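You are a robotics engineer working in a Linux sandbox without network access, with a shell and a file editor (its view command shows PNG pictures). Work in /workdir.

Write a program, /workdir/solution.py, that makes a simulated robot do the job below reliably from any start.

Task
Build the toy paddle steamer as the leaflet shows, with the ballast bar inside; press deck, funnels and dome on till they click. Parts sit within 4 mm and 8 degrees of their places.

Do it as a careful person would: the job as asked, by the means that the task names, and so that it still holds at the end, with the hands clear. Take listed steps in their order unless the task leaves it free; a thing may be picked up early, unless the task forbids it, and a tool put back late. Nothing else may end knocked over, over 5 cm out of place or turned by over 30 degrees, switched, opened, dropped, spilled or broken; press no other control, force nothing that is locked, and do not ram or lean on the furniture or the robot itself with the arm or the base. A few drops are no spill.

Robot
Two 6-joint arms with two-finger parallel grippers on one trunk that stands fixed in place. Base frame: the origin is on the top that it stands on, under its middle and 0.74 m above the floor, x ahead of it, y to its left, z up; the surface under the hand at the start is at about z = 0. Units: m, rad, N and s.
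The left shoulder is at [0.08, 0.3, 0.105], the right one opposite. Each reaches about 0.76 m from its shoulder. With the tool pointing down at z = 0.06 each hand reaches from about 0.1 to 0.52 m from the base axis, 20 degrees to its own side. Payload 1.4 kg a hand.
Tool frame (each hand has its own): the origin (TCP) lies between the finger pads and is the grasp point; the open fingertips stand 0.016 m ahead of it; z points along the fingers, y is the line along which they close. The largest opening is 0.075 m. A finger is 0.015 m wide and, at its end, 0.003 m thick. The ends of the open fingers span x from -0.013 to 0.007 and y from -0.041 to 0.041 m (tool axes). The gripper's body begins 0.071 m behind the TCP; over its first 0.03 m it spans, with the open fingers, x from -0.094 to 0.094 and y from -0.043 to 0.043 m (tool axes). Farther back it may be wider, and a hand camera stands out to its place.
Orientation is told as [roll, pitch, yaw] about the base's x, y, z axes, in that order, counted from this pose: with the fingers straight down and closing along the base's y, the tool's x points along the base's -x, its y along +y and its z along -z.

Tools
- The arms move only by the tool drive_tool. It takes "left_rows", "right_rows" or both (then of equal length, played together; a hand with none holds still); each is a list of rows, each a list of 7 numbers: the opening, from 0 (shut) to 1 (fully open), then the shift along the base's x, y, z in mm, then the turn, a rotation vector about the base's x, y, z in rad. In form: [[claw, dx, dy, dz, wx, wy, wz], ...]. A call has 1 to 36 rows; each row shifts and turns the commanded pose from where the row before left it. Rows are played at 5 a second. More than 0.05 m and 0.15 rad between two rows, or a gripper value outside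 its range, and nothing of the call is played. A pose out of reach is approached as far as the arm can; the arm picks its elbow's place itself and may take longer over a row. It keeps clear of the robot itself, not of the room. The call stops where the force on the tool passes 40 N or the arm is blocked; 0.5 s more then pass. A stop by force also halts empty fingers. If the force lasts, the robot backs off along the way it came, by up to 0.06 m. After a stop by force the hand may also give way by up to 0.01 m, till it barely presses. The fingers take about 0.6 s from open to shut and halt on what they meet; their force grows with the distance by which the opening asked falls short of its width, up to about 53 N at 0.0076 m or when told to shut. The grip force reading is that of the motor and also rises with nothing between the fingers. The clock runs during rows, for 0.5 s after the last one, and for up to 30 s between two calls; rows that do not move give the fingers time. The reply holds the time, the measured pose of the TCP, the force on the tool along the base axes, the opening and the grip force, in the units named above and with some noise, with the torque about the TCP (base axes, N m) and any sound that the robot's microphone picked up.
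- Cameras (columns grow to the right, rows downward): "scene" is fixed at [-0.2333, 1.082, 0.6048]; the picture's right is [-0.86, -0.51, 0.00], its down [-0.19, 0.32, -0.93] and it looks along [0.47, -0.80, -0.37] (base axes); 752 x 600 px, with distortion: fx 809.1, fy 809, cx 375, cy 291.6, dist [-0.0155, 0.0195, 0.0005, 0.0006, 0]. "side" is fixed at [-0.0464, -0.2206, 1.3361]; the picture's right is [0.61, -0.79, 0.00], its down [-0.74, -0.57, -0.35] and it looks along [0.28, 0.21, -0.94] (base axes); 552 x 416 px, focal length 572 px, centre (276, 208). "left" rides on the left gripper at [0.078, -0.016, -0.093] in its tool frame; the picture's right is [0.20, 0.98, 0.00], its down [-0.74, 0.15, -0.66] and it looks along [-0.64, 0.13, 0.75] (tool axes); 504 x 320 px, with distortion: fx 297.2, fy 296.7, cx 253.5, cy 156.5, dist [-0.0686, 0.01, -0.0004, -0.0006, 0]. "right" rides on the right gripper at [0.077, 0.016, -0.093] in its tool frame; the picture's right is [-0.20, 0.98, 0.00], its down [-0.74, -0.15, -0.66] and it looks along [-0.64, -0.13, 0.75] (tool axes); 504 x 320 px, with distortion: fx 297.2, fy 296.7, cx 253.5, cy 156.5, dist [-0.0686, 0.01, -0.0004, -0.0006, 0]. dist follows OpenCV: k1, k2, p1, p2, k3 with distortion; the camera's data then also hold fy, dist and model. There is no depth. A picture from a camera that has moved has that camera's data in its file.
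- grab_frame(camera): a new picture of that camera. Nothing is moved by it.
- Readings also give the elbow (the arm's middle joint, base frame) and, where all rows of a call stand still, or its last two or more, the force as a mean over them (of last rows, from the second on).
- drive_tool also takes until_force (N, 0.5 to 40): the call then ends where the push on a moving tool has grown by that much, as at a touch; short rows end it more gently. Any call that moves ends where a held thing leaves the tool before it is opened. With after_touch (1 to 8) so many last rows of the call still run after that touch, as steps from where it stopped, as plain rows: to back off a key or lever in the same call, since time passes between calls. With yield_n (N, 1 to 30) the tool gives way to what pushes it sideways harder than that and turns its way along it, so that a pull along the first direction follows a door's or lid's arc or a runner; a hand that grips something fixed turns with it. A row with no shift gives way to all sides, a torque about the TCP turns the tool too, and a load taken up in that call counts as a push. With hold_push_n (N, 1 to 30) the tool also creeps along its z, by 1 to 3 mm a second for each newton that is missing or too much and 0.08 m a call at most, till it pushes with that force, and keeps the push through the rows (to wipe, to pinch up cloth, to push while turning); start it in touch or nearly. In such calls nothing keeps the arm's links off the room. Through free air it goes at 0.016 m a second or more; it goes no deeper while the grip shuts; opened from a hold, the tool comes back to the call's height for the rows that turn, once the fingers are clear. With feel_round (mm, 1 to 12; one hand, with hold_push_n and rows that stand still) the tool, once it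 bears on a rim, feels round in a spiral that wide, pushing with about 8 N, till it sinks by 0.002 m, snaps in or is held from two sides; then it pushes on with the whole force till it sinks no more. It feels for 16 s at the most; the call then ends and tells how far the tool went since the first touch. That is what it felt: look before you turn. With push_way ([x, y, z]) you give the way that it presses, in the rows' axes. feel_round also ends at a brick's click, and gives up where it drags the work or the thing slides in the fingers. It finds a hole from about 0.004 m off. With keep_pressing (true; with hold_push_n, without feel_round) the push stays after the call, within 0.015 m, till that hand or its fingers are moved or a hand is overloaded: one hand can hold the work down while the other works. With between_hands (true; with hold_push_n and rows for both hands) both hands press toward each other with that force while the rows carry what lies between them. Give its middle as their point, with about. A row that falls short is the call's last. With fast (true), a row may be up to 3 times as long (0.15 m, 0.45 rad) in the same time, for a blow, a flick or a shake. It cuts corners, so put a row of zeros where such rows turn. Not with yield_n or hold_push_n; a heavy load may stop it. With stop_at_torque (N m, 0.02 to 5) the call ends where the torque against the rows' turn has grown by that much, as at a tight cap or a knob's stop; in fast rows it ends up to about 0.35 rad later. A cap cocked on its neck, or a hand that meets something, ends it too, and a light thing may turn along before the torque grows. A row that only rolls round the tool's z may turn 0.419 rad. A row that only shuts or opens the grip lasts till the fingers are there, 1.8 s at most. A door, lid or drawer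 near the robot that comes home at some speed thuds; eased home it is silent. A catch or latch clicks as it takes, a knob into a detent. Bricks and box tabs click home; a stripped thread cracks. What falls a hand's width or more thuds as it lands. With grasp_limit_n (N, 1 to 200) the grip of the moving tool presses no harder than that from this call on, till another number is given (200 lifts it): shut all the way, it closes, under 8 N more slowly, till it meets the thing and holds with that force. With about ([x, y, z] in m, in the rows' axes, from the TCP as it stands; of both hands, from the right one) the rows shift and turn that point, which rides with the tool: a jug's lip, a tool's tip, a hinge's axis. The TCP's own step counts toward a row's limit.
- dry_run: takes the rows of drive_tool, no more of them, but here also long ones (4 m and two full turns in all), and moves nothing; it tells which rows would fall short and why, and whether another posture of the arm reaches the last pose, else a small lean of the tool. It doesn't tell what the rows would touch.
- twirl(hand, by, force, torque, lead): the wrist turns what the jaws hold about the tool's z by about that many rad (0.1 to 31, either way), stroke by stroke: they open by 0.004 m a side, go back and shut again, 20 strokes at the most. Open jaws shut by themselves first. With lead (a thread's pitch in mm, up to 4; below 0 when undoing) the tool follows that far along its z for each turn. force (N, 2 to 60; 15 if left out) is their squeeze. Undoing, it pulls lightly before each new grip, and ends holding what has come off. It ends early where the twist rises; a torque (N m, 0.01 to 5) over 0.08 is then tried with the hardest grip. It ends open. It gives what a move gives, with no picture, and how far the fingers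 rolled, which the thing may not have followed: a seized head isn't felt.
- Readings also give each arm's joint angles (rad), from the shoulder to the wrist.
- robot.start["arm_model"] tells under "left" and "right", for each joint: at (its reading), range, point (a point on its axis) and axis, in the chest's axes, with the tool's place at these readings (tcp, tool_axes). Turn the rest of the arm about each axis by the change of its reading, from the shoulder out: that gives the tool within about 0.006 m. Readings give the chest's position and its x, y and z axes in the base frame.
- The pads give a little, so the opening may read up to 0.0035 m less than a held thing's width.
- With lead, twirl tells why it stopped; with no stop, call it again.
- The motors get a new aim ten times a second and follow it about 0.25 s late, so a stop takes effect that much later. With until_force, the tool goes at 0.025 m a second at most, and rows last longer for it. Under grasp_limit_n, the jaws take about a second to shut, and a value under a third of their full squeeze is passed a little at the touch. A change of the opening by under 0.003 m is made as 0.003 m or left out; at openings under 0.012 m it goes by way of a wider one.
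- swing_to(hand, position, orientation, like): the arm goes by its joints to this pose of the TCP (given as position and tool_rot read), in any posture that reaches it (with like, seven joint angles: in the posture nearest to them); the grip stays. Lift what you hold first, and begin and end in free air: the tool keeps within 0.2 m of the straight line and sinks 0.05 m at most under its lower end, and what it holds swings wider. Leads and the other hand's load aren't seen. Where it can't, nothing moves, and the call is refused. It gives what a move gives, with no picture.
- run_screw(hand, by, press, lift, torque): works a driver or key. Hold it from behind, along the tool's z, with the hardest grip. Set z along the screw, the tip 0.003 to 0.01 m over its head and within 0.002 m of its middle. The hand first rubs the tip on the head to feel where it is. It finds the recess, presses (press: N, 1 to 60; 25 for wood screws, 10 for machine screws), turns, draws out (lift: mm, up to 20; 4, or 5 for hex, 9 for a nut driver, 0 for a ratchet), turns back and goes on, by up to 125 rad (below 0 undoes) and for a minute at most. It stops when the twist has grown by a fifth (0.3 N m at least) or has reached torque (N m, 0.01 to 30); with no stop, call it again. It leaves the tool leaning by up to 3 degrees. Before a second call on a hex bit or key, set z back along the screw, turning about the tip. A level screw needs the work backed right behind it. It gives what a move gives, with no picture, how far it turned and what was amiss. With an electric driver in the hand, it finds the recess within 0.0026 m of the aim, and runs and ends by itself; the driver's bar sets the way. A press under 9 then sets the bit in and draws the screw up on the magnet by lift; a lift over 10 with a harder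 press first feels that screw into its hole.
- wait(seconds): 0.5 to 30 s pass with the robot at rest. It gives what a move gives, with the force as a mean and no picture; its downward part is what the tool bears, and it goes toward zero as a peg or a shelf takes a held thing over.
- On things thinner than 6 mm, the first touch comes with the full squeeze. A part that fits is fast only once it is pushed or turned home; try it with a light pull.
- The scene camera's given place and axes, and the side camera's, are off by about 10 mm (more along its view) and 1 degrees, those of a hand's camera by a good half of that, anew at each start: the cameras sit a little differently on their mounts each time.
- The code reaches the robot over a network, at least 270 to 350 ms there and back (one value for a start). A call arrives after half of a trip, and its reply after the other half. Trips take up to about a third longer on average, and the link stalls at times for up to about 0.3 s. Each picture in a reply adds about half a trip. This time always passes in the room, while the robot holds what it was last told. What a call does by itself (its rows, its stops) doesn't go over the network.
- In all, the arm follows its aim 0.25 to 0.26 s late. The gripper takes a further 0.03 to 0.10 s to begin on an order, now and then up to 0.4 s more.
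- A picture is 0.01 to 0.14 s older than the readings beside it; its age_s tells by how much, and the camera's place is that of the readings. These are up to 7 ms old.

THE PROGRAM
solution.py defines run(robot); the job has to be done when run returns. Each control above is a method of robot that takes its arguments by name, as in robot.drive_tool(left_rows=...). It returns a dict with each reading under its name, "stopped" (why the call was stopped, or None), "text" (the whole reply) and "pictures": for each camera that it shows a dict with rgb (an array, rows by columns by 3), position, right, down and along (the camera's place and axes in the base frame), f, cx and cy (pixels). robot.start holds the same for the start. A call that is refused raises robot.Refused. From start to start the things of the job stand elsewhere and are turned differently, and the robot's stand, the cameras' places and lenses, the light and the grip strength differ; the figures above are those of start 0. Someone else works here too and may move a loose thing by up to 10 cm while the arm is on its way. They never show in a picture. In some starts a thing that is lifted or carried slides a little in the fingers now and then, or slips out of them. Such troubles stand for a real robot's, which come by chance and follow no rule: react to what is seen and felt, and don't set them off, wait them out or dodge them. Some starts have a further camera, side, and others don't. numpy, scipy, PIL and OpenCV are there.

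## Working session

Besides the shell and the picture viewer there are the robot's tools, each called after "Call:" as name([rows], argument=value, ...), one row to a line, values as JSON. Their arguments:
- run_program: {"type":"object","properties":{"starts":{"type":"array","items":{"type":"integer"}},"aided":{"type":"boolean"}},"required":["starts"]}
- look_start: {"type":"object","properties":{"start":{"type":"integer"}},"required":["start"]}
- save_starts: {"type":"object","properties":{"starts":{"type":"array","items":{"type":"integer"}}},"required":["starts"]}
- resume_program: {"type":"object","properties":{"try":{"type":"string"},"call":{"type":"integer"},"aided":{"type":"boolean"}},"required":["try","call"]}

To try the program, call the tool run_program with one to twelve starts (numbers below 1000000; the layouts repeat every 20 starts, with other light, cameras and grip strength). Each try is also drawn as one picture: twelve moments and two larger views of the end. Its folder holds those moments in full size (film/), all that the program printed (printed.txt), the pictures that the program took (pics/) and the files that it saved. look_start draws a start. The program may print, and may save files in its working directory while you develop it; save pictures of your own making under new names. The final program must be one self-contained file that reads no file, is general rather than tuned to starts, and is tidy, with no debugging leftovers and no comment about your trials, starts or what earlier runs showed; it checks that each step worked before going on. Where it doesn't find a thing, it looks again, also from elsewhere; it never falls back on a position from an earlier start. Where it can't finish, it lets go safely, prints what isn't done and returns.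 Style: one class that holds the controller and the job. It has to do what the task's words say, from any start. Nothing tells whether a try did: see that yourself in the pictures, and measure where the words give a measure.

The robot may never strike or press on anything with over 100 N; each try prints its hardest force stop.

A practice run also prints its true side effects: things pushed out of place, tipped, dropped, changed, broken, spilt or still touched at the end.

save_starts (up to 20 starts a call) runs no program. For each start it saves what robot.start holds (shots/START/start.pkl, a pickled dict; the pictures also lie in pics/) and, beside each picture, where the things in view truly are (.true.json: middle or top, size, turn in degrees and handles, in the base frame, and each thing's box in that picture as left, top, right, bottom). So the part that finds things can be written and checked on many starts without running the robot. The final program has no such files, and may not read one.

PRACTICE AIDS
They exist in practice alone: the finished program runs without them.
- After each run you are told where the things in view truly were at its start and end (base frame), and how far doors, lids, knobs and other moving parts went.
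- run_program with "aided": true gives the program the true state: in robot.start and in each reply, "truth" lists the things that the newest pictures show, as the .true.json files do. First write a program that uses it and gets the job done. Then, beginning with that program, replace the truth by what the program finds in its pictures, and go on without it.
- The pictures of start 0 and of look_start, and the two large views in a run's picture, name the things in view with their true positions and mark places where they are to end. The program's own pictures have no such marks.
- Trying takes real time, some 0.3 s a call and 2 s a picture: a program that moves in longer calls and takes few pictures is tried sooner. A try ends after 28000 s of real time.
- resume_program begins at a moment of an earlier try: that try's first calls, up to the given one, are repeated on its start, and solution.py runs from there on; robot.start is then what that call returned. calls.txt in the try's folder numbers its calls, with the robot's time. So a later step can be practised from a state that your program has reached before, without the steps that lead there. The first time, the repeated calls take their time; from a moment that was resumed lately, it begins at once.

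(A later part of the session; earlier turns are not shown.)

```bash
cd /workdir; cat src/f_find.py
```

```text
    # -----------------------------------------------------------------------------------------
    # Finding things
    # -----------------------------------------------------------------------------------------

    def on_board(self, points):
        """How far points are inside the work board's rim; below zero they are beside it."""
        if self.board.local is None:
            return np.ones(points.shape[:-1])
        board = self.pose_of(self.board)
        return (BOARD_HALF - np.abs((points - board[:3, 3]) @ board[:3, :2])).min(axis=-1)

    def way_to_lie(self, thing, pose, eye):
        """For a guess made at the board's height: flat on it, flat on the table, or aslant."""
        rim = self.on_board(apply(pose, thing.shape.corners))
        if not thing.stand and rim.min() > 0.004:
            return pose, LYING_FLAT
        if not thing.stand and rim.max() < -0.01:
            ray = point_of(pose, thing.shape.centre) - eye
            return shift(-ray / ray[2] * BOARD_TOP) @ pose, LYING_FLAT
        return pose, LYING_ANYHOW

    def weigh(self, thing, pose, deviations, views):
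        """Follows a guess through several views and adds up what speaks for it."""
        covariance = leeway(thing, pose, deviations)
        length = found = holes = 0
        for view in views:
            expected = inverse(view.camera) @ pose
            doubt = covariance + leeway(thing, pose, view.error) + match_error(thing, expected)
            fit = match(view, thing.shape, expected, doubt, self.scene(view, thing))
            if fit:
                length, found = length + fit.length, found + fit.length * merit(fit)
            if found <= 0.8 * IN_SIGHT * length:
                break
            if fit and merit(fit) > IN_SIGHT:
                shades = hole_shades(view, thing.shape, fit.pose, self.scene(view, thing))
                holes += np.interp(shades, [0.65, 0.95], [12, -20]).sum()
                change = vector_of(inverse(expected) @ fit.pose)
                pose = pose @ motion(covariance @ np.linalg.solve(doubt, change))
                covariance = covariance - learned(covariance, doubt, fit)
        return Record(pose=pose, deviations=deviations, share=found / (length + 4),
                      evidence=found - IN_SIGHT * length + holes)

    def recognise(self, thing, views, rests, allowed, on_boat=False):
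        """The poses at which the views may show a thing, the likeliest first."""
        tried = []
        for view, level in product(views, LEDGES if on_boat else [BOARD_TOP]):
            free = free_pixels(view, [view.fingers] if on_boat else self.scene(view, thing))
            tried += [(*guess, view) for guess in guesses(view, thing, rests, level, free, allowed)]
        tried.sort(key=lambda guess: -guess[0])
        taken, results = [], []
        for score, pose, view in tried:
            most, weakest = (8, 0.7) if any(result.share > 0.68 for result in results) else (30, 0.5)
            if len(taken) >= most or score < max(0.2, weakest * tried[0][0]):
                break
            if on_boat and buried(thing.shape, pose, self.solids(thing)):
                continue
            if all(gap(thing, pose, other) > 0.5 * thing.shape.radius for other in taken):
                taken.append(pose)
                in_turn = [view] + [other for other in views if other is not view]
                way = (pose, LYING_ANYHOW) if on_boat else self.way_to_lie(thing, pose, view.camera[:3, 3])
                results.append(self.weigh(thing, *way, in_turn))
        return sorted(results, key=lambda result: -result.evidence)

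    def mosaic(self, views, points, measure):
        """The mean of a map of the views at points in space; zero where none shows them."""
        total, count = np.zeros((2, *points.shape[:-1]))
        for view in views:
            cells = cells_of(view, project(view, apply(inverse(view.camera), points)))
            shown = free_pixels(view, self.scene(view)).take(cells)
            total, count = total + shown * measure(view).take(cells), count + shown
        return total / np.maximum(count, 1)

    def find_furniture(self, views):
        """Finds the grey work board, and the leaflet that leans back from its far edge."""
        cell = 0.004
        floor = np.moveaxis(np.mgrid[0.1:0.7:cell, -0.7:0.7:cell, BOARD_TOP:1][..., 0], 0, -1)
        grey = self.mosaic(views, floor, lambda view: (view.paints[WOOD] < 0.4) - 0.5)
        votes = cv2.blur(grey, tuple((2 * BOARD_HALF[::-1] / cell).astype(int)),
                         borderType=cv2.BORDER_CONSTANT)
        board = shift(floor.reshape(-1, 3)[votes.argmax()] * [1, 1, 0])
        self.put(self.board, None, board, np.array([5, 5, 0.1, 0.3, 0.3, 15]) * 0.001)

        leaning = shift([BOARD_HALF[0] + 0.003, 0, 0]) @ turn(Y, 0.47)
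        sheet = np.moveaxis(np.mgrid[0:1, -0.6:0.6:cell, 0.03:0.15:cell][:, 0], 0, -1)
        printed = self.mosaic(views, apply(board @ leaning, sheet), lambda view: cv2.dilate(
            np.float32(view.edges.max(axis=0) > 0.8), np.ones((15, 15))) - 0.55)
        votes = np.convolve(printed.mean(axis=1), np.ones(int(0.42 / cell)), "same")
        self.leaflet = shift([0, sheet[votes.argmax(), 0, 1], 0]) @ leaning
        self.fixtures.append((solid((WHITE, box((0, 4), 215, (0, 305)))), self.leaflet))

    def within_reach(self, places):
        """Tells of places on the table whether they are in front of the robot and the leaflet."""
        free = (np.abs(places[:, 0] - 0.36) < 0.28) & (np.abs(places[:, 1]) < 0.6)
        if self.board.local is not None:
            foot = (self.pose_of(self.board) @ self.leaflet)[:3, 3]
            free &= (places[:, 0] < foot[0]) | (np.abs(places[:, 1] - foot[1]) > 0.21)
        return free

    def over_boat(self, places):
        return (np.abs(apply(inverse(self.pose_of(self.hull)), places)[:, :2]) < [0.15, 0.055]).all(axis=1)

    def fence_off(self):
        """Keeps the hands off the ends of the table beyond the kit, where other things lie."""
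        points = np.vstack([apply(self.pose_of(thing), thing.shape.corners) for thing in self.known()])
        bank = np.vstack([box((0, 650), (65, 200), (0,)), box((0, 650), (125, 200), (80,))])
        banks = solid(*[(BLACK, (bank + [0, (side * points[:, 1]).max() / MM, 0]) * [1, side, 1])
                        for side in (1, -1)])
        self.fences.append(thinned(banks.points, 0.008))

    # -----------------------------------------------------------------------------------------
    # Looking
    # -----------------------------------------------------------------------------------------

    def centre_of(self, thing):
        return point_of(self.pose_of(thing), thing.shape.centre)

    def aboard(self, thing):
        return thing is self.hull or (thing.local is not None and thing.parent is thing.carrier is not None)

    def free_arms(self):
        return [arm for arm in self.arms if not arm.load]

    def look(self, arm, skip=None):
        """Takes a picture with a hand's camera and matches the load, the boat and what lies near."""
        picture = self.robot.grab_frame(camera=arm.hand)["pictures"][arm.hand]
        arm.q = backward(arm.side, read_camera(picture) @ inverse(arm.camera.local))
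        view, tool = self.new_view(arm, picture), self.pose_of(arm)
        for thing in self.things:
            thing.seen = None
        if arm.load:
            self.put(arm.load, arm, tool @ arm.hold, IN_HAND, tool)
            arm.load.seen = self.track(view, arm.load, SLID, tool)
            if arm.load.seen is False and arm.opening < 0.01:
                arm.load.seen = self.track(view, arm.load, SWUNG)
            hold = self.relative(arm, arm.load)
            if arm.load.seen and (arm.load.fit.surprise > 8 or gap(arm.load, arm.hold, hold) > 0.003):
                arm.hold = hold
        for thing in self.known():
            near = norm(self.centre_of(thing) - tool[:3, 3]) < 0.13 + thing.shape.radius
            loose = thing.parent is None and thing is not self.board
            if thing is not skip and (self.aboard(thing) or loose and near):
                thing.seen = self.track(view, thing, NUDGED if loose else None)
        return view

    def survey(self):
        """Looks over the whole table with the cameras of the free hands."""
        views = []
        for arm in self.free_arms():
            for q in LOOKOUTS:
                self.travel(arm, q, 0.002)
                views.append(self.look(arm))
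            self.travel(arm, PARKED)
        return views

    def viewpoint(self, thing, arms, earlier):
        """The arm and posture for a clear view of a thing, from another side than earlier views."""
        target, radius = self.centre_of(thing), thing.shape.radius
        surroundings = self.surroundings()
        outward, lean, roll = np.mgrid[-0.4:1:0.2, -0.3:0.4:0.3, -1.9:2:0.38].reshape(3, -1)
        options = []
        for arm in arms:
            heading = np.arctan2(target[1] - 0.3 * arm.side, target[0] - 0.06)
            aim = point_of(arm.camera.local, (0.16 + radius) * unit(np.array([0, -0.15, 1])))
            tools = (shift(target) @ turn(Z, heading) @ turn(Y, -outward) @ turn(X, lean)
                     @ turn(Z, roll) @ FINGERS_DOWN @ shift(-aim))
            q = self.readings_for(arm, tools)
            sight = unit(point_of(tools, arm.camera.local[:3, 3]) - target)
            line = target + sight[:, None] * (radius + np.linspace(0.012, 0.15, 15))[:, None]
            cost = (3 * np.abs(np.arcsin(sight[:, 2]) - 0.9) + 0.15 * norm(q - arm.q)
                    + 100 * np.maximum(0.05 - joint_room(q), 0)
                    + ramp(self.at_work.tries, 2, 6) * self.dice.random(len(q))
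                    + 20 * ramp(self.clearance(arm, tools, surroundings), 0.025, 0.005)
                    + 2 * ramp(surroundings.query(line, eps=0.1)[0].min(axis=1), 0.012, 0.002))
            for view in earlier:
                cost += 4 * ramp(sight @ unit(view.camera[:3, 3] - target), 0.6, 1)
            options += [(cost[some], arm, tools[some]) for some in np.argsort(cost)[np.arange(12)**2]]
        for _, arm, tool in sorted(options, key=lambda option: option[0]):
            if self.reaches(arm, lifted(tool, [0, 0.04]), FULL_OPENING):
                return arm, self.posture_for(arm, tool)
        raise RuntimeError(f"no camera can get a view of the {thing.name}")

    def view_from_side(self, thing, arms, views, skip=None):
        """Adds a close view of a thing, from a new side, to the views."""
        arm, q = self.viewpoint(thing, arms, views)
        self.travel(arm, q, FULL_OPENING)
        views.append(self.look(arm, skip))

    def steady(self, part, pose):
        """Tells whether a part can stay in a pose: borne on all sides of its middle, and sunk into nothing."""
        points = apply(pose, part.shape.points)
        gaps = np.minimum(self.height_of(points), self.surroundings(part).query(points, eps=0.1)[0])
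        feet = points[gaps < max(gaps.min(), 0) + 0.004] - points.mean(axis=0)
        borne = (feet @ ROUND[:, :3, 0].T).max(axis=0).min() > -0.003
        return borne and gaps.min() > -0.008 and not buried(part.shape, pose, self.solids(part))

    def examine(self, part, pose):
        """Has a close look at where a part seems to be, till it is clear how it lies; tells whether it is there."""
        def rank(result):
            usual = ((result.pose @ part.twins)[:, 2, :3] @ part.rests[:part.usual, 2, :3].T).max() > 0.7
            likely = 0.1 * (result.deviations is LYING_FLAT) + 0.2 * usual + 0.3 * self.steady(part, result.pose)
            return result.evidence * (0.7 + likely)

        self.put(part, None, pose, LYING_ANYHOW)
        centre, views = self.centre_of(part), []
        turned_over = shift(part.shape.centres[0]) @ UPSIDE_DOWN @ shift(-part.shape.centres[0])
        self.view_from_side(part, self.arms, views, skip=part)
        while len(views) < 4:
            self.view_from_side(part, [views[0].arm], views, skip=part)
            results = self.recognise(part, views, part.rests, lambda places: norm((places - centre)[:, :2]) < 0.03)
            results.append(self.weigh(part, pose, LYING_ANYHOW, views))
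            best = max(results, key=rank)
            results.append(self.weigh(part, best.pose @ turned_over, best.deviations, views))
            best = max(results, key=rank)
            rivals = [rank(result) for result in results if gap(part, result.pose, best.pose) > 0.015]
            if best.share < IN_SIGHT or rank(best) > max(rivals, default=0) + 12:
                break
        self.put(part, None, best.pose, best.deviations)
        if best.share > IN_SIGHT + 0.12 * is_steel(part) and self.track(views[-1], part):
            return True
        part.local = None
        return False

    def view_boat(self, views):
        """Adds a view of the boat from a new side to the views; searches for the boat if it is not there."""
        self.view_from_side(self.hull, self.free_arms(), views)
        if not (self.hull.seen or self.find_boat(views) or self.find_boat(views + self.survey())):
            raise RuntimeError("the boat is nowhere to be seen")

    def whereabouts(self, part):
        """Yields poses where a part may be: where it was, then what a search of the table or the boat turns up."""
        if part.local is not None:
            yield self.pose_of(part)
        for guess in self.recognise(part, self.survey(), part.rests, self.within_reach)[:4]:
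            yield guess.pose
        views = []
        for _ in range(3):
            self.view_boat(views)
        for guess in self.recognise(part, views, part.rests, self.over_boat, on_boat=True)[:2]:
            yield guess.pose

    def locate(self, part):
        if not any(self.examine(part, pose) for pose in self.whereabouts(part)):
            raise RuntimeError(f"the {part.name} is nowhere to be seen")

    def find_boat(self, views):
        """Looks for the hull, with all that is on it, anywhere on the board; tells whether it is there."""
        aboard = [part for part in self.parts if self.aboard(part)]
        placed = [(self.hull, np.eye(4))] + [(part, self.relative(self.hull, part)) for part in aboard]
        boat = item("boat", solid(*[(piece.paint, apply(pose, piece.corners) / MM)
                                    for thing, pose in placed for piece in thing.shape.pieces]))
        boat.members = [thing.name for thing, _ in placed]
        found = self.recognise(boat, views, boat.rests, self.within_reach)
        found += [self.weigh(boat, guess.pose, SHOVED, views) for guess in found[:4]]
        found.sort(key=lambda guess: -guess.evidence)
        if not found or found[0].share < STILL_THERE:
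            return False
        pose = found[0].pose
        pose = shift([*pose[:2, 3], BOARD_TOP]) @ turn(Z, np.arctan2(pose[1, 0], pose[0, 0]))
        self.put(self.hull, None, pose, SHOVED)
        return True

    def find_parts(self, views):
        """Notes where the views show the loose parts, the brightly painted ones first.

        A part whose place is known is only moved on clearly better evidence.
        """
        for part in sorted(self.parts, key=lambda part: part.shape.pieces[0].paint):
            if part.parent is not None:
                continue
            for guess in self.recognise(part, views, part.rests[:part.usual], self.within_reach)[:1]:
                if part.local is not None:
                    old = self.weigh(part, self.pose_of(part), LYING_FLAT, views)
                    if guess.share < IN_SIGHT + 0.1 or guess.evidence < old.evidence + 10:
                        continue
                self.put(part, None, guess.pose, guess.deviations)

    def first_views(self, lookouts):
        """Pictures from high up, taken while nothing is known about the table."""
        views = []
        for arm in self.arms:
            self.follow(arm, [LOOKOUTS[2]])
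            arm.grey = colour_cast(self.robot.grab_frame(camera=arm.hand)["pictures"][arm.hand])
            for q in lookouts:
                self.follow(arm, [q])
                views.append(self.look(arm))
                views[-1].error = FIRST_VIEW_ERROR
            self.follow(arm, [PARKED])
        return views

    def get_bearings(self):
        """Finds the hull, which both arms take their bearings from, and then all other things."""
        for arm in self.arms:
            self.track(self.new_view(arm, self.robot.start["pictures"][arm.hand]), arm.fingers)
        for arm in self.arms:
            arm.claw = 0.002 / FULL_OPENING
            self.follow(arm, [PARKED])
        if not any(self.find_boat(self.first_views(LOOKOUTS[some])) for some in ([2, 1], [0, 3, 4])):
            raise RuntimeError("the hull is nowhere to be seen")
        for arm in self.arms:
            self.travel(arm, LOOKOUTS[2])
            views = [self.look(arm)]
            for _ in range(2):
                self.view_from_side(self.hull, [arm], views)
        views = self.survey()
        self.find_furniture(views)
        self.find_parts(views)
```

```bash
cd /workdir; for s in 123 124 126 128 129 130 131 132; do echo == $s; grep -n EXC runs/029_start$s/log.txt | cut -c1-150; done
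```

```text
== 123
386:  EXC enter right 0.0125 RuntimeError('the barrel does not go into its place')
546:  EXC enter right 0.0125 RuntimeError('the barrel does not go into its place')
698:  EXC enter right 0.0125 RuntimeError('the barrel does not go into its place')
1063:  EXC enter right 0.0075 RuntimeError('the boat is not where it was')
== 124
167:  EXC edge_in left RuntimeError('the ballast bar does not go into its place')
293:  EXC edge_in left RuntimeError('the ballast bar does not go into its place')
== 126
145:  EXC edge_in left RuntimeError('the deck has shifted in the fingers')
156:  EXC carry left hull RuntimeError('the deck cannot be put down the way it is held')
421:  EXC pick_up rear funnel RuntimeError('the rear funnel is not where it was')
== 128
366:   EXC line_up left 0.001 RuntimeError('something is in the way of the left hand')
== 129
477:  EXC enter right 0.0075 RuntimeError('the dome has shifted in the fingers')
637:  EXC enter right 0.0075 RuntimeError('the dome does not go into its place')
823:  EXC enter right 0.0075 RuntimeError('the dome does not go into its place')
== 130
335:   EXC line_up right RuntimeError('something is in the way of the right hand')
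499:  EXC enter right 0.0115 RuntimeError('the boat is not where it was')
513:  EXC enter right 0.0115 RuntimeError('the wheelhouse has shifted in the fingers')
596:   EXC line_up right RuntimeError('something is in the way of the right hand')
== 131
341:  EXC enter right 0.0125 RuntimeError('the boat is not where it was')
356:  EXC enter right 0.0125 RuntimeError('the boat is not where it was')
== 132
165:    EXC drive left RuntimeError('the left arm stopped: stopped in row 6 (left hand): the held thing left the tool; the commanded pose is now the m
406:  EXC pick_up rear funnel RuntimeError('the rear funnel is not between the fingers')
457:  EXC enter left 0.0125 RuntimeError('the boat is not where it was')
472:  EXC enter left 0.0125 RuntimeError('the boat is not where it was')
502:  EXC pick_up rear funnel RuntimeError('the rear funnel is not between the fingers')
553:  EXC enter left 0.0125 RuntimeError('the boat is not where it was')
598:  EXC carry right deck RuntimeError('the front funnel cannot be put down the way it is held')
609:  EXC carry right deck RuntimeError('the front funnel cannot be put down the way it is held')
```

```bash
cd /workdir; grep -n "mount barrel" runs/029_start123/log.txt; sed -n '222,290p' runs/029_start123/log.txt | cut -c1-230
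```

```text
220:> mount barrel #249 t=522
247:> mount barrel #281 t=600
409:> mount barrel #496 t=951
564:> mount barrel #720 t=1310
707:> mount barrel #921 t=1625
   look right barrel #252 
   look right barrel #255 wheelh:0.84/1/158
   recognise barrel #255 0.78:66t@161,-393 0.76:62@161,-394 0.82:58t@157,-419 0.80:53@158,-420
   look right barrel #258 wheelh:0.88/2/166
   recognise barrel #258 0.78:90t@162,-394 0.77:85@161,-394 0.76:84@161,-394 0.81:84t@159,-419
   look right barrel #262 wheelh:0.88/1/67
   recognise barrel #262 0.81:123t@161,-394 0.80:115@161,-395 0.79:115@161,-394 0.79:110@161,-395
  examine barrel #262x13 True [ 159.9 -408.5   10.6] y-7 t90 truth [ 162. -409.   10.] y173 t90 est-true [-2.1  0.5  0.6] [5s]
 plan barrel #263 right cost 6.90 w20 tilt 0 stop (array([ 286. , -293. ,   19.5]), np.float64(0.0)) [3s]
 > pick_up barrel #263 t=555
  look right #265 barrel:0.81/3/126
  glide right #266 miss [ 0.5  0.5 -0.9  3.   3.2  1.7] F[-1.3 -1.3  2.4] w46.1
  glide right #267 miss [-0.2  0.8  0.6 -2.3 -1.3  7.7] F[0.2 0.8 2.9] w46.1
  look right #268 barrel:0.73/3/145
  line_up right 0.001 #270x2 miss [ 1.  -0.7  0.6  4.5  5.1  1.7]
  set_opening right 0 #271 F[ 0.6 -1.2 -0.8] w19.8 g45
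  glide right #272 miss [-0.8  1.5 -0.7  4.6  2.6 -1.1] F[-0.9 -0.5 -3.3] w19.8
 > carry right #272 t=582
 > set_down right #273 t=586
  look right #274 barrel:0.70/2/121 roof:0.97/0/33 wheelh:0.95/1/127 | inhand [-0.1  0.   0.6] [  0.  -19.2  -4.6] off [218.1  -5.6 -22.6] 1548
  glide right #275 miss [-0.7  0.2 -0.5 -1.   3.6  2.1] F[-0.5  1.6  3.3] w19.8
  sink right #278x3 False left 27.6 F[-4.2  0.7  9.5] w19.8
  > let_go right #278 t=594
   set_opening right 0.0298 #280 F[-1.2  0.5  0.2] w29.8 g0
   glide right #281 miss [ 0.3  0.3 -1.5  1.7  4.1  5. ] F[ 0.2  1.3 -3.3] w29.8
> mount barrel #281 t=600
 > locate barrel #281 t=600
   look right barrel #284 wheelh:0.85/2/117 mast:0.94/0/61
   look right barrel #287 roof:0.91/1/144 wheelh:0.95/2/97
   recognise barrel #287 0.84:95@283,-291 0.86:68@283,-317 0.81:60@284,-317
  examine barrel #287x6 True [ 283.6 -304.4   19.5] y-1 t90 truth [ 285. -306.   20.] y-180 t90 est-true [-1.4  1.6 -0.5]
 plan barrel #288 right cost 2.89 w20 tilt 40 stop None
 > pick_up barrel #288 t=606
  look right #290 barrel:0.74/5/104 roof:0.96/0/24 wheelh:0.91/2/177
  glide right #291 miss [ 0.  -0.7  1.  -4.9 -5.9  3.8] F[-3.5  3.9 -0.6] w45.8
  glide right #292 miss [-1.9  0.6  0.2  0.5  6.6 -1.1] F[-0.8 -1.4  3.3] w45.8
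  look right #293 barrel:0.65/3/119 roof:0.95/1/26 wheelh:0.94/1/164
  line_up right 0.001 #295x2 miss [ -0.1   0.    0.1  26.2   5.5 -12.3]
  set_opening right 0 #296 F[-2.2  2.4  0. ] w19.8 g46
  glide right #297 miss [-0.2  0.1 -2.4  6.7 11.4 -1.8] F[ 0.2 -0.5 -4.2] w19.8
 > carry right deck #297 t=627
 > enter right 0.0125 #298 t=636
  look right #299 hull:0.71/17/245 deck:0.62/3/181 barrel:0.54/2/93 | inhand [ 0.9  0.1 -0.3] [-0.4 -2.   0.5] off [ 1.1 -4.8 29.1] 11
  glide right #300 miss [-1.1 -0.6 -0.7 -5.1  2.4 -2.7] F[-3.3 -4.  -1.7] w19.8
  line_up right #302x2 miss [ -0.    0.3   0.8 -18.4  15.9  -3.1]
  look right #303 hull:0.78/15/243 deck:0.60/9/237 barrel:0.53/2/92 | inhand [ 0.9  0.  -0.3] [-0.7  2.3  0.7] off [-3.5 -3.1 20. ] 14
  line_up right #306x3 miss [  0.2   0.1  -0.3 -19.4   9.2  -1.9]
  look right #307 hull:0.67/6/365 deck:0.54/2/227 barrel:0.48/1/91 | inhand [ 0.8  0.  -0.2] [-0.9 -2.5  1.1] off [-1.1 -0.4 18.7] 6
  sink right 0.07621 #310x3 False left 4.4 F[-2.5 -3.7  4.8] w19.8
  look right #311 hull:0.64/15/451 deck:0.52/3/235 barrel:0.48/2/92 roof:0.73/4/49 | inhand [ 0.9  0.  -0.4] [ 0.3  2.4 -0.3] off [-1.4  0.1 13.5] 29
  foot_error barrel #311 [-1.   0.2  1.2] turn [  0.9 -29.2   0.2] truth [299. -87.  74.] y-119 t1 est-true [-2.1  1.1  0.3]
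  line_up right 0.002 #312 miss [ 0.7  0.4  0.4  2.3 -1.6 -2.6]
  look right #313 hull:0.66/7/358 deck:0.55/3/226 barrel:0.51/1/89 | inhand [ 0.7 -0.  -0.3] [-0.8 -2.4  0.9] off [-2.3 -1.  19.7] 7
  line_up right #314 miss [ -0.    0.2   0.2 -20.6   7.   -6.2]
  look right #315 hull:0.67/8/359 deck:0.54/1/228 barrel:0.55/1/92 | inhand [ 0.8 -0.  -0.4] [ 0.7 -0.8 -0.8] off [-1.1 -2.2 19.3] 7
  line_up right #317x2 miss [  0.3   0.4   0.4 -17.8  14.1  -5. ]
  look right #318 hull:0.68/7/359 deck:0.57/2/228 barrel:0.53/1/94 | inhand [ 0.8  0.  -0.4] [ 0.8  1.7 -0.9] off [-1.8 -1.4 19.2] 6
  sink right 0.07604 #321x3 False left 5.1 F[-2.2 -5.2  5. ] w19.8
  look right #322 hull:0.63/14/440 deck:0.51/1/245 barrel:0.54/1/93 roof:0.76/2/46 | inhand [ 0.6  0.  -0.3] [ 0.7 -3.5 -0.7] off [-2.4  2.7 13.9] 43
  foot_error barrel #322 [-1.8  2.8  1.8] turn [ 11.  -41.7  -8.3] truth [303. -87.  74.] y-119 t2 est-true [-3.3  1.6  0.7]
  line_up right 0.002 #324x2 miss [  2.   -0.5  -1.1 -18.1   1.9  -5.7]
  look right #325 hull:0.67/8/378 deck:0.53/2/235 barrel:0.54/1/95 | inhand [ 0.7 -0.  -0.4] [ 0.9 -0.9 -1. ] off [-1.4 -0.3 18.2] 22
  line_up right #326 miss [ -0.2   0.2   0.9 -16.9   9.3  -1.4]
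  look right #327 hull:0.66/10/348 deck:0.56/1/226 barrel:0.51/1/94 | inhand [ 0.7  0.  -0.3] [ 0.8  3.6 -0.9] off [-1.3 -2.3 20.1] 3
  line_up right #331x4 miss [  0.9   0.2   0.5 -13.   20.8  -1.9]
  look right #332 hull:0.68/6/358 deck:0.58/2/233 barrel:0.51/1/94 | inhand [ 0.8  0.  -0.4] [ 0.8  5.3 -0.9] off [-3.  -3.  19.2] 14
  line_up right #333 miss [  0.7   0.3   1.2 -11.2  15.5  -3.5]
  look right #334 hull:0.67/5/356 deck:0.60/2/227 barrel:0.54/1/93 | inhand [ 0.6  0.  -0.3] [ 1.   0.8 -1.1] off [-2.  -1.9 19.9] 5
  sink right 0.07598 #338x4 False left 5.1 F[-3.7 -5.3  5.1] w19.8
```

```bash
cd /workdir; cat src/c_kit.py
```

```text
# ---------------------------------------------------------------------------------------------
# The kit: what each part looks like, how it may lie, where it is gripped and where it belongs
# ---------------------------------------------------------------------------------------------

UPRIGHT, UPSIDE_DOWN = np.eye(4), turn(X, HALF)
ON_SIDE, ON_OTHER_SIDE = turn(X, QUARTER), turn(X, -QUARTER)
ROUND = turn(Z, np.arange(24) * np.pi / 12)
ROUND_EITHER_WAY = np.vstack([ROUND, ROUND @ UPSIDE_DOWN])
BOARD_TOP = 0.009
BOARD_HALF = np.array([0.15, 0.36])
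LEDGES = BOARD_TOP + np.array([9, 39, 73]) * MM     # about the heights of the boat's floor, deck and roof


def grip(centre, width, closing=UPRIGHT, short=0.0, cost=0.0, seats=True):
    """The jaws close along the y axis of `closing`, with the pads `short` mm before `centre`.

    `seats` is false for a grip that only serves to move the part to a better spot.
    """
    return Record(frame=shift(np.multiply(centre, MM)) @ closing, width=width * MM,
                  short=short * MM, cost=cost, seats=seats)


def item(name, shape, rests=(UPRIGHT,), usual=1, twins=(UPRIGHT,), tips_from=(), grips=(), carrier=None,
         seat=(0, 0, 0), mouths=(0,), play=1.3, slant=None, weight=0.1, covers=None, pressed_at=None,
         stand=None, bare=None):
    """One thing of the job.

    rests: the ways it can lie, of which the first `usual` are looked for first
    twins: the turns that leave it looking the same
    tips_from: slanted ways to put it down, from which it tips upright by itself
    carrier, seat: the part that takes it, and its place there
    mouths: the heights above its seat at which it has to find its way into a fit
    play: how far off to the side it may be there
    slant: for a part that goes into a pocket corner first, its slopes along x and y on the way in
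    weight: in N
    covers: the part that it shuts in
    pressed_at: for a part that has to click, where one of two fingertips can press it down
    stand: the holder in which it is handed out
    bare: its shape once it is out of a holder that hides some of it
    """
    return Record(name=name, shape=shape, rests=np.array(rests), usual=usual, twins=np.array(twins),
                  tips_from=tips_from, grips=grips, carrier=carrier, seat=shift(np.multiply(seat, MM)),
                  mouths=np.multiply(mouths, MM), play=play * MM, slant=slant, weight=weight,
                  covers=covers, stand=stand, in_stand=bool(stand), bare=bare or shape,
                  clicks=pressed_at is not None, pressed_at=np.multiply(pressed_at or 0, MM),
                  members=[name], grasps=None, failed_grasps=[], clicked=False, presses=0, tries=0)


def grasps_of(part, askew):
    """All the ways to hold a part: poses of the tool in its frame, with widths and costs.

    With `askew`, there are also some whose jaws are not square to it, to get it out of a tight spot.
    """
    own = cKDTree(part.shape.points)
    ways = (turn(Y, np.arange(36) * HALF / 18)[:, None] @ turn(Z, [0, HALF])).reshape(-1, 4, 4)
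    found = []
    for hold in part.grips:
        centres, radii = hand_balls(hold.width + 0.002)
        for short, cost in [(0, 0), (0.0025, 0.15), (0.005, 0.8)]:
            tools = hold.frame @ ways @ shift(-PAD - [0, 0, hold.short + short])
            free = (own.query(apply(tools, centres))[0] > radii).all(axis=1)
            found += [(tool, hold.width, hold.cost + cost, hold.seats) for tool in tools[free]]
    if askew:
        found += [(tool @ skew, width + 0.002, cost + 1, False) for tool, width, cost, _ in found
                  for skew in shift(PAD) @ turn(X, [-0.22, 0.22]) @ shift(-PAD)]
    tools, widths, costs, seats = map(np.array, zip(*found))
    return Record(tools=tools, widths=widths, costs=costs, seats=seats)


def foot_of(part, pose):
    """The corners of a part that are lowest in that pose."""
    heights = apply(pose, part.shape.corners)[:, 2]
    return part.shape.corners[heights < heights.min() + MM]


def backed_off(part, tool):
    """A grasp drawn back along the fingers till their tips are well clear of the part."""
    return tool @ shift([0, 0, apply(inverse(tool), part.shape.corners)[:, 2].min() - TIP[2] - 0.015])


def leaflet_steps():
    """The loose parts in the order in which the leaflet puts them on."""
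    along_x, along_z = turn(Z, QUARTER), ON_SIDE

    ballast = item(
        "ballast bar", solid((STEEL, box(29.1, 9.1, 7.95))), [UPRIGHT, ON_SIDE], 2,
        twins=[UPRIGHT] + [turn(axis, HALF) for axis in (X, Y, Z)], tips_from=[turn(X, 0.44)],
        grips=[grip((0, 0, 0), 20, short=1), grip((0, 0, 0), 60, along_x, cost=0.5, seats=False),
               grip((0, 0, 0), 16, along_z, seats=False)]
        + [grip((x, 0, 0), width, closing, short=1, cost=2, seats=False)
           for x in (-13, 13) for width, closing in [(20, UPRIGHT), (16, along_z)]],
        carrier="hull", seat=(0, 0, 13.8), mouths=[7.5], slant=(0.07, 0.2), weight=1.5)

    wheel = item(
        "paddle wheel",
        solid((YELLOW, rod(24, 23, 26)), (YELLOW, rod(24, -26, -23)), (YELLOW, rod(4, -39.7, 39.7)),
              (BULK, rod(21, -23, 23))),
        [ON_SIDE, turn(X, 0.6)], twins=ROUND_EITHER_WAY,
        grips=[grip((0, 0, 0), 52, along_z, short=17), grip((0, 0, 24), 48, cost=1)],
        carrier="hull", seat=(-124.1, 0, 33.5), mouths=[33, 13.2], play=1.5,
        stand=solid(*[(WOOD, box(15, (side * 28.5, side * 37), (0, 31))) for side in (1, -1)]))
    wheel.seat = wheel.seat @ ON_SIDE

    deck = item(
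        "deck",
        solid((WOOD, box(86, 29, (0, 11))), (BLACK, peg(5.7, 11, 31.7, -69.2)),
              (WHITE, peg(3.9, 11, 61.2, -34)), (WHITE, peg(3.9, 11, 61.2, 6)),
              (WHITE, peg(3.9, 11, 24.1, 74.2))),
        [UPRIGHT, ON_SIDE, ON_OTHER_SIDE, *turn(X, [2.05, -2.05])],
        grips=[grip((6, 0, 40), 7.8, closing) for closing in ROUND[:12:2]]
        + [grip((0, 0, 5.5), 58, short=2.5, cost=1)],
        carrier="hull", seat=(0, 0, 29), mouths=[9], slant=(0.035, 0.13), weight=0.5,
        covers="ballast bar", pressed_at=(6, 15, 11))

    lifebuoy = item(
        "lifebuoy", ring_solid(ORANGE, 11.6, 5.1), twins=ROUND_EITHER_WAY,
        grips=[grip((0, 0, 0), 33.4, short=0.7)], carrier="deck", seat=(-69.2, 0, 16.1), mouths=[19])

    barrel = item(
        "barrel",
        solid((GREEN, lathe([(9.4, 0), (10.35, 4.4), (10.35, 21.6), (9.4, 26)])),
              (BLACK, rod(10.55, 4.9, 6.9)), (BLACK, rod(10.55, 19.1, 21.1)),
              (HOLE, rod(4.4, -0.05, 5))), [UPRIGHT, ON_SIDE, UPSIDE_DOWN], 2, ROUND,
        grips=[grip((0, 0, 14), 20.4), grip((0, 0, 20), 20.4, cost=0.3)],
        carrier="deck", seat=(74.2, 0, 11), mouths=[12.5])

    cabin = item(
        "cabin",
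        solid((WHITE, box(52, 23, (0, 27.8))), *[(HOLE, rod(4.3, -0.05, 27.85, x)) for x in (-39, 1)],
              *[(BLACK, box((x - 6.4, x + 6.4), 23.2, (7.8, 19.6))) for x in range(-38, 39, 19)]),
        [UPRIGHT, ON_SIDE, ON_OTHER_SIDE], tips_from=turn(X, [0.85, -0.85]),
        grips=[grip((0, 0, 14), 46), grip((0, 0, 14), 28, along_z)]
        + [grip((x, 0, 14), 46, cost=0.7) for x in (-25, 25)]
        + [grip((x, 0, 14), 46, cost=2, seats=False) for x in (-40, 40)],
        carrier="deck", seat=(5, 0, 11), mouths=[49.5])

    roof = item(
        "roof",
        solid((BLUE, box(55, 26, (0, 9))), *[(HOLE, rod(4.25, -0.05, 9.05, x)) for x in (-39, 1)],
              (BLUE, np.vstack([box((29.1, 42.9), 6.9, (9, 19.3)), box((30.6, 41.4), 5.4, (20.8,))]))),
        [UPRIGHT, turn(Y, -3.0)], tips_from=turn(Y, [1.2, -1.2, 1.35, -1.35]),
        grips=[grip((0, 0, 4.5), 52)] + [grip((x, 0, 4.5), 52, cost=0.7) for x in (-25, 25)],
        carrier="deck", seat=(5, 0, 39), mouths=[21.5], covers="cabin",
        stand=solid((WOOD, box(48, 18, (0, 9.5)))))

    funnel = solid((BLACK, rod(10.9, 0, 43.8)), (YELLOW, rod(11.05, 26.8, 36)),
                   (HOLE, rod(4.2, -0.05, 5)), (HOLE, rod(6.9, 38, 43.85)))
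    funnels = [item(name, funnel, [ON_SIDE, UPRIGHT, UPSIDE_DOWN], 1, ROUND,
                    grips=[grip((0, 0, 24), 22), grip((0, 0, 33), 22, cost=0.2)],
                    carrier="deck", seat=(x, 0, 48), mouths=[12.5], covers="roof",
                    pressed_at=(0, 7.5, 43.8))
               for name, x in [("rear funnel", -34), ("front funnel", 6)]]

    wheelhouse = item(
        "wheelhouse",
        solid((WHITE, box(15.9, 15.9, (0, 29.8))), (WHITE, peg(3.9, 29.8, 37.8)),
              (BLACK, box(11, 16.1, (17.3, 26.1))), (BLACK, box(16.1, 11, (17.3, 26.1))),
              (HOLE, box(7.5, 7.5, (-0.05, 5)))), [UPRIGHT, ON_SIDE, turn(X, 2.6)], twins=ROUND[::6],
        grips=[grip((0, 0, 16), 32)], carrier="roof", seat=(36, 0, 9), mouths=[11.5])

    dome = item(
        "dome",
        solid((RED, lathe([(18.9, 0), (18.9, 8.2), (13.5, 13), (7, 16.1), (1, 18.3)])),
              (HOLE, rod(4.3, -0.05, 5))),
        [UPRIGHT, UPSIDE_DOWN, turn(X, 2.8), ON_SIDE], twins=ROUND,
        grips=[grip((0, 0, 5), 38, short=0.8)],
        carrier="wheelhouse", seat=(0, 0, 30), mouths=[7.5], pressed_at=(0, 7, 16))

    pole = [(BLUE, rod(3.7, 0, 52.6)), (BLUE, rod(7.7, 52.6, 65.6)),
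            (YELLOW, lathe([(6, 65.6), (6, 75.1), (3, 79.8)]))]
    mast = item(
        "mast", solid(*pole, (BULK, rod(4.2, -0.3, 15.4))), [UPRIGHT, turn(X, QUARTER - 0.075)], twins=ROUND,
        grips=[grip((0, 0, 59), 15.4)], carrier="hull", seat=(118, 0, 37.7), mouths=[18], play=0.5,
        stand=solid((WOOD, rod(10, 0, 15.4))), bare=solid(*pole))

    return [ballast, wheel, deck, lifebuoy, barrel, cabin, roof, *funnels, wheelhouse, dome, mast]
```

```bash
cd /workdir; L=runs/029_start123/log.txt; grep -n "foot_error barrel" $L | cut -c1-150 | awk 'NR%2==1'; sed -n '698,745p' $L | grep -v "line_up\|glide" | cut -c1-200
```

```text
272:  foot_error barrel #311 [-1.   0.2  1.2] turn [  0.9 -29.2   0.2] truth [299. -87.  74.] y-119 t1 est-true [-2.1  1.1  0.3]
292:  foot_error barrel #339 [-2.5  0.5  1.9] turn [  9.4 -32.5   0.6] truth [301. -87.  74.] y-119 t1 est-true [-1.8  1.8  0.9]
310:  foot_error barrel #366 [-2.9 -0.3  2.1] turn [ 25.2 -31.4  -3.2] truth [301. -87.  74.] y-119 t1 est-true [-2.1  1.9  0.8]
328:  foot_error barrel #391 [-4.  -2.6  2.1] turn [ 15.8 -27.8  -2.7] truth [300. -86.  74.] y-119 t1 est-true [-1.5  0.6  0.8]
345:  foot_error barrel #411 [-3.7 -3.3  2.2] turn [ 22.6 -38.2   1. ] truth [300. -86.  74.] y-119 t2 est-true [-2.7  0.8  0.8]
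361:  foot_error barrel #437 [-0.5 -0.2  1.9] turn [ 25.  -27.8  -6.8] truth [302. -89.  74.] y-119 t1 est-true [-1.5  1.1  0.5]
377:  foot_error barrel #461 [-1.9 -1.6  2.1] turn [ 16.3 -40.3  -4.7] truth [302. -88.  74.] y-119 t2 est-true [-2.6  1.5  0.6]
421:  foot_error barrel #514 [-0.6  2.5  1.3] turn [ 21.7 -27.3 -14.5] truth [304. -86.  74.] y-105 t2 est-true [-4.4  2.4  0.1]
439:  foot_error barrel #542 [-2.5  0.3  1.9] turn [18.5 -7.3 -8.9] truth [304. -85.  74.] y-106 t1 est-true [-3.5  2.5  0.9]
459:  foot_error barrel #572 [-3.2 -2.   2.3] turn [14.2 -7.9 -5.7] truth [303. -85.  74.] y-106 t1 est-true [-3.5  3.6  1.3]
477:  foot_error barrel #597 [-2.2 -2.7  1.9] turn [ 5.3  1.3 -9.5] truth [303. -86.  74.] y-106 t1 est-true [-3.9  3.1  1.1]
491:  foot_error barrel #616 [-1.9 -4.6  1.9] turn [-8.7 -4.9 -0.6] truth [301. -86.  74.] y-105 t2 est-true [-3.   2.5  1.1]
512:  foot_error barrel #641 [-1.2 -2.8  2.3] turn [ 21.4 -20.9  -9.2] truth [303. -86.  74.] y-106 t2 est-true [-3.6  2.3  1.2]
531:  foot_error barrel #671 [-0.7 -1.   2.3] turn [  1.8 -10.   -8.7] truth [306. -87.  74.] y-106 t2 est-true [-3.6  2.4  1.5]
589:  foot_error barrel #749 [-1.2  4.4  0.2] turn [  4.7 -17.1 -18.1] truth [305. -84.  74.] y-79 t1 est-true [-3.  -0.4 -0.7]
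605:  foot_error barrel #775 [-0.7  4.4  0.3] turn [  9.3 -26.3 -20.9] truth [305. -84.  74.] y-79 t2 est-true [-2.2 -0.7 -0.6]
621:  foot_error barrel #793 [-2.1  0.3  1.4] turn [  5.7 -10.2  -4.3] truth [304. -84.  74.] y-80 t2 est-true [-2.2 -0.4  0.5]
635:  foot_error barrel #814 [-3.   1.8  1.6] turn [  9.7 -19.7  -3.8] truth [306. -83.  74.] y-80 t2 est-true [-2.1 -0.9  0.6]
651:  foot_error barrel #839 [-2.6 -1.   2.1] turn [13.6 -8.4 -6.3] truth [305. -85.  74.] y-80 t2 est-true [-2.2  0.3  1. ]
669:  foot_error barrel #870 [-1.4 -1.6  2. ] turn [ 13.  -10.2  -2.6] truth [305. -85.  74.] y-80 t1 est-true [-2.8 -0.6  0.8]
689:  foot_error barrel #896 [-3.1  0.1  2.2] turn [ 18.8 -12.   -9.5] truth [307. -84.  74.] y-80 t1 est-true [-2.9 -0.   0.8]
716:  foot_error barrel #934 [-0.9  0.3  1. ] turn [  7.2 -21.1  -2.9] truth [304. -86.  74.] y-93 t2 est-true [-3.6  0.9  0. ]
728:  foot_error barrel #954 [-1.8 -2.1  1.4] turn [  1.7 -18.1  -3.7] truth [303. -86.  74.] y-93 t1 est-true [-3.5  1.1  0.4]
742:  foot_error barrel #975 [-2.9 -4.   1.8] turn [ -7.8 -18.9   1.1] truth [303. -86.  74.] y-92 t2 est-true [-3.1  0.7  0.7]
761:  foot_error barrel #1005 [ -5.9 -10.1   3.5] turn [-34.1 -28.6  13.1] truth [299. -85.  63.] y-92 t3 est-true [-2.2  1.2  0.5]
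  EXC enter right 0.0125 RuntimeError('the barrel does not go into its place')
> recover #906 t=1597
 > clear_off #906 t=1597
  set_opening right 0 #908 F[ 1.3  0.7 -0.1] w19.8 g45
 > check_boat #909 t=1605
  look left #912 hull:0.82/3/419 wheel:0.74/0/25 deck:0.54/3/166 lifebu:0.85/0/18
  look left #915 hull:0.92/6/227 wheel:0.77/1/12 deck:0.75/4/156 lifebu:0.82/0/46
  look left #918 hull:0.79/2/415 wheel:0.73/2/92 deck:0.52/3/116 lifebu:0.77/0/13
  look left #921 hull:0.61/4/180 wheel:0.49/1/81 deck:0.47/2/92 lifebu:0.59/0/15
> mount barrel #921 t=1625
 > carry right deck #921 t=1625
 > enter right 0.0125 #923 t=1636
  look right #924 hull:0.49/16/310 deck:0.62/10/219 barrel:0.59/2/97 | inhand [ 1.  -0.1 -0.1] [ 2.1 -0.4 -2.4] off [-3.5 -5.9 25.4] 16
  look right #930 hull:0.75/7/249 deck:0.58/6/234 barrel:0.57/2/95 | inhand [ 1.  0. -0.] [ 0.2 -1.9 -0.2] off [-0.2  0.  17.6] 5
  sink right 0.07656 #933x3 False left 3.7 F[-2.3 -3.7  5.3] w19.8
  look right #934 hull:0.77/10/272 deck:0.50/7/207 barrel:0.54/2/97 roof:0.76/4/53 | inhand [ 1.1  0.  -0. ] [-0.4  1.6  0.5] off [-1.1  0.2 13.3] 22
  foot_error barrel #934 [-0.9  0.3  1. ] turn [  7.2 -21.1  -2.9] truth [304. -86.  74.] y-93 t2 est-true [-3.6  0.9  0. ]
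  look right #936 hull:0.67/7/334 deck:0.52/6/231 barrel:0.54/2/95 | inhand [0.9 0.1 0. ] [-0.4 -3.3  0.4] off [-1.2 -1.7 19.4] 10
  sink right 0.07659 #940x4 False left 4.7 F[-2.1 -5.   3.9] w19.8
  look right #941 hull:0.62/11/419 deck:0.54/7/242 barrel:0.55/2/97 | inhand [ 1.1 -0.  -0.1] [ 0.4  3.9 -0.5] off [-1.3 -1.  13.8] 32
  foot_error barrel #941 [-0.9 -0.9  1.6] turn [  3.1 -31.7  -4.3] truth [304. -87.  74.] y-93 t2 est-true [-3.9  1.6  0.4]
  look right #943 hull:0.67/9/349 deck:0.48/8/231 barrel:0.57/2/96 | inhand [0.9 0.  0. ] [-0.8 -1.8  0.9] off [-0.8 -2.1 18.7] 23
  look right #949 hull:0.66/6/339 deck:0.57/6/229 barrel:0.59/2/95 | inhand [ 1. -0. -0.] [-0.4 -1.4  0.4] off [-1.8 -2.8 19.5] 9
  sink right 0.07653 #953x4 False left 4.9 F[-2.7 -4.1  5.3] w19.8
  look right #954 hull:0.63/10/421 deck:0.56/6/207 barrel:0.56/2/97 | inhand [ 1.1  0.  -0. ] [-0.5  4.1  0.5] off [-2.1 -2.1 13.8] 18
  foot_error barrel #954 [-1.8 -2.1  1.4] turn [  1.7 -18.1  -3.7] truth [303. -86.  74.] y-93 t1 est-true [-3.5  1.1  0.4]
  look right #957 hull:0.65/10/347 deck:0.49/6/231 barrel:0.56/2/96 | inhand [ 0.9  0.  -0.1] [-0.9 -1.8  1.1] off [-1.3 -2.4 18.9] 16
  look right #962 hull:0.66/8/362 deck:0.50/5/230 barrel:0.57/2/96 | inhand [ 0.9  0.  -0. ] [ 1.2 -3.4 -1.4] off [-2.3 -3.7 17.9] 10
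  sink right 0.07648 #965x3 False left 5.2 F[-3.7 -4.2  6. ] w19.8
  look right #966 hull:0.63/10/418 deck:0.50/2/239 barrel:0.54/2/97 | inhand [ 1.   0.  -0.1] [ 0.1  3.4 -0.1] off [-1.9 -1.4 13.7] 27
  foot_error barrel #966 [-1.6 -1.4  1.5] turn [  0.9 -26.5  -3.8] truth [304. -87.  74.] y-92 t2 est-true [-3.7  1.6  0.4]
  look right #968 hull:0.66/9/369 deck:0.51/4/230 barrel:0.57/2/95 | inhand [ 0.9  0.  -0. ] [-0.1 -0.9  0.1] off [-1.2 -3.8 17.4] 16
  look right #970 hull:0.69/6/342 deck:0.56/3/226 barrel:0.55/2/97 | inhand [ 0.9 -0.  -0.1] [ 0.6 -4.4 -0.7] off [-3.1 -4.4 19.8] 2
  sink right 0.07645 #974x4 False left 5.2 F[-2.4 -4.5  4.9] w19.8
  look right #975 hull:0.80/5/277 deck:0.54/7/234 barrel:0.56/2/96 | inhand [ 1.1 -0.1 -0.1] [ 1.2  5.2 -1.4] off [-3.1 -3.9 14.1] 20
  foot_error barrel #975 [-2.9 -4.   1.8] turn [ -7.8 -18.9   1.1] truth [303. -86.  74.] y-92 t2 est-true [-3.1  0.7  0.7]
  look right #977 hull:0.67/13/341 deck:0.53/7/235 barrel:0.54/2/96 | inhand [ 0.8  0.1 -0. ] [ 1.  -4.  -1.2] off [-3.7 -5.  20. ] 0
```

```bash
cd /workdir/dev; export OMP_NUM_THREADS=1; S=.6 python lk.py 029_start123 311 311r 290r 287r
```

```text
311 hull:0.64/15/451 deck:0.52/3/235 barrel:0.48/2/92 roof:0.73/4/49
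311r hull:0.64/15/451 deck:0.52/3/235 barrel:0.48/2/92 roof:0.73/4/49
290r barrel:0.74/5/104 roof:0.96/0/24 wheelh:0.91/2/177
287r roof:0.91/1/144 wheelh:0.95/2/97
```

View /workdir/v/a.png

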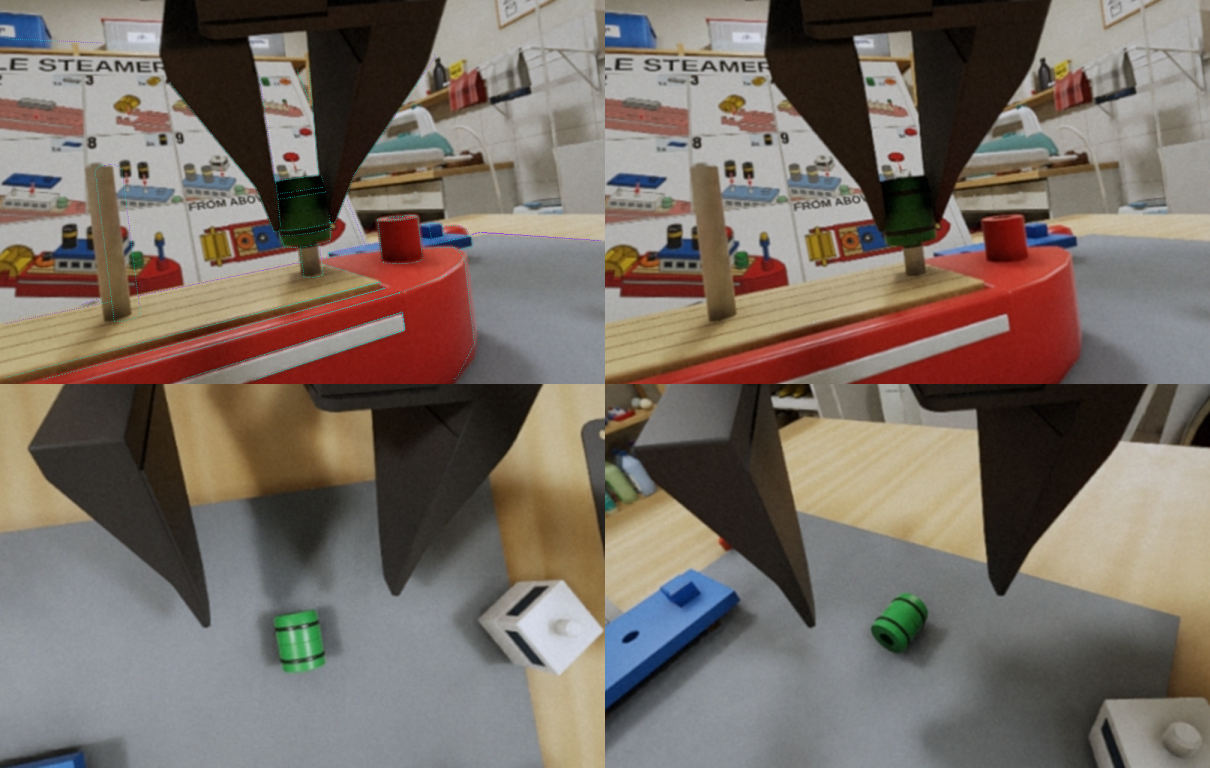

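```bash
cd /workdir/dev; cat elb.py; ls -d ../runs/02[3-9]* | wc -l
```

```text
import re,glob,collections,pickle,sys
import numpy as np
R=[]
for f in sorted(glob.glob('/workdir/runs/%s*/log.txt'%sys.argv[1])):
    try:C={c[0]:c for c in pickle.load(open(f.replace('log.txt','calls.pkl'),'rb'))}
    except Exception:continue
    L=open(f).read().split('\n');part=None
    for i,l in enumerate(L):
        m=re.match(r' *> pick_up (.*) #',l)
        if m:part=m[1]
        m=re.match(r' > enter (\w+) .*#(\d+)',l)
        if m:
            j=i+1
            while j<len(L)-1 and L[j].startswith('  '):j+=1
            seg=L[i:j];ns=[int(x) for s in seg for x in re.findall(r'#(\d+)',s)];n=max(ns)
            exc=[s for s in seg if 'EXC' in s]
            qs=[np.delete(C[k][3][m[1]+'_joint angles'],2) for k in range(int(m[2]),n+1) if k in C and m[1]+'_joint angles' in C[k][3]]
            if qs:R.append((np.median(qs,axis=0)[2],n-int(m[2]),bool(exc and 'shifted' not in exc[0] and 'held thing' not in exc[0]),part,f.split('/')[3],int(m[2]),exc[0][-50:] if exc else ''))
R.sort()
for lo,hi in zip([0,.55,.65,.75,.9,1.1,1.4,1.8],[.55,.65,.75,.9,1.1,1.4,1.8,3]):
    r=[x for x in R if lo<=x[0]<hi]
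    if r:print(lo,hi,len(r),'calls',np.mean([x[1] for x in r]).round(),'exc',sum(x[2] for x in r))
for x in R:
    if x[0]<.75 or x[2]:print('%.2f'%x[0],*x[1:])
54
```

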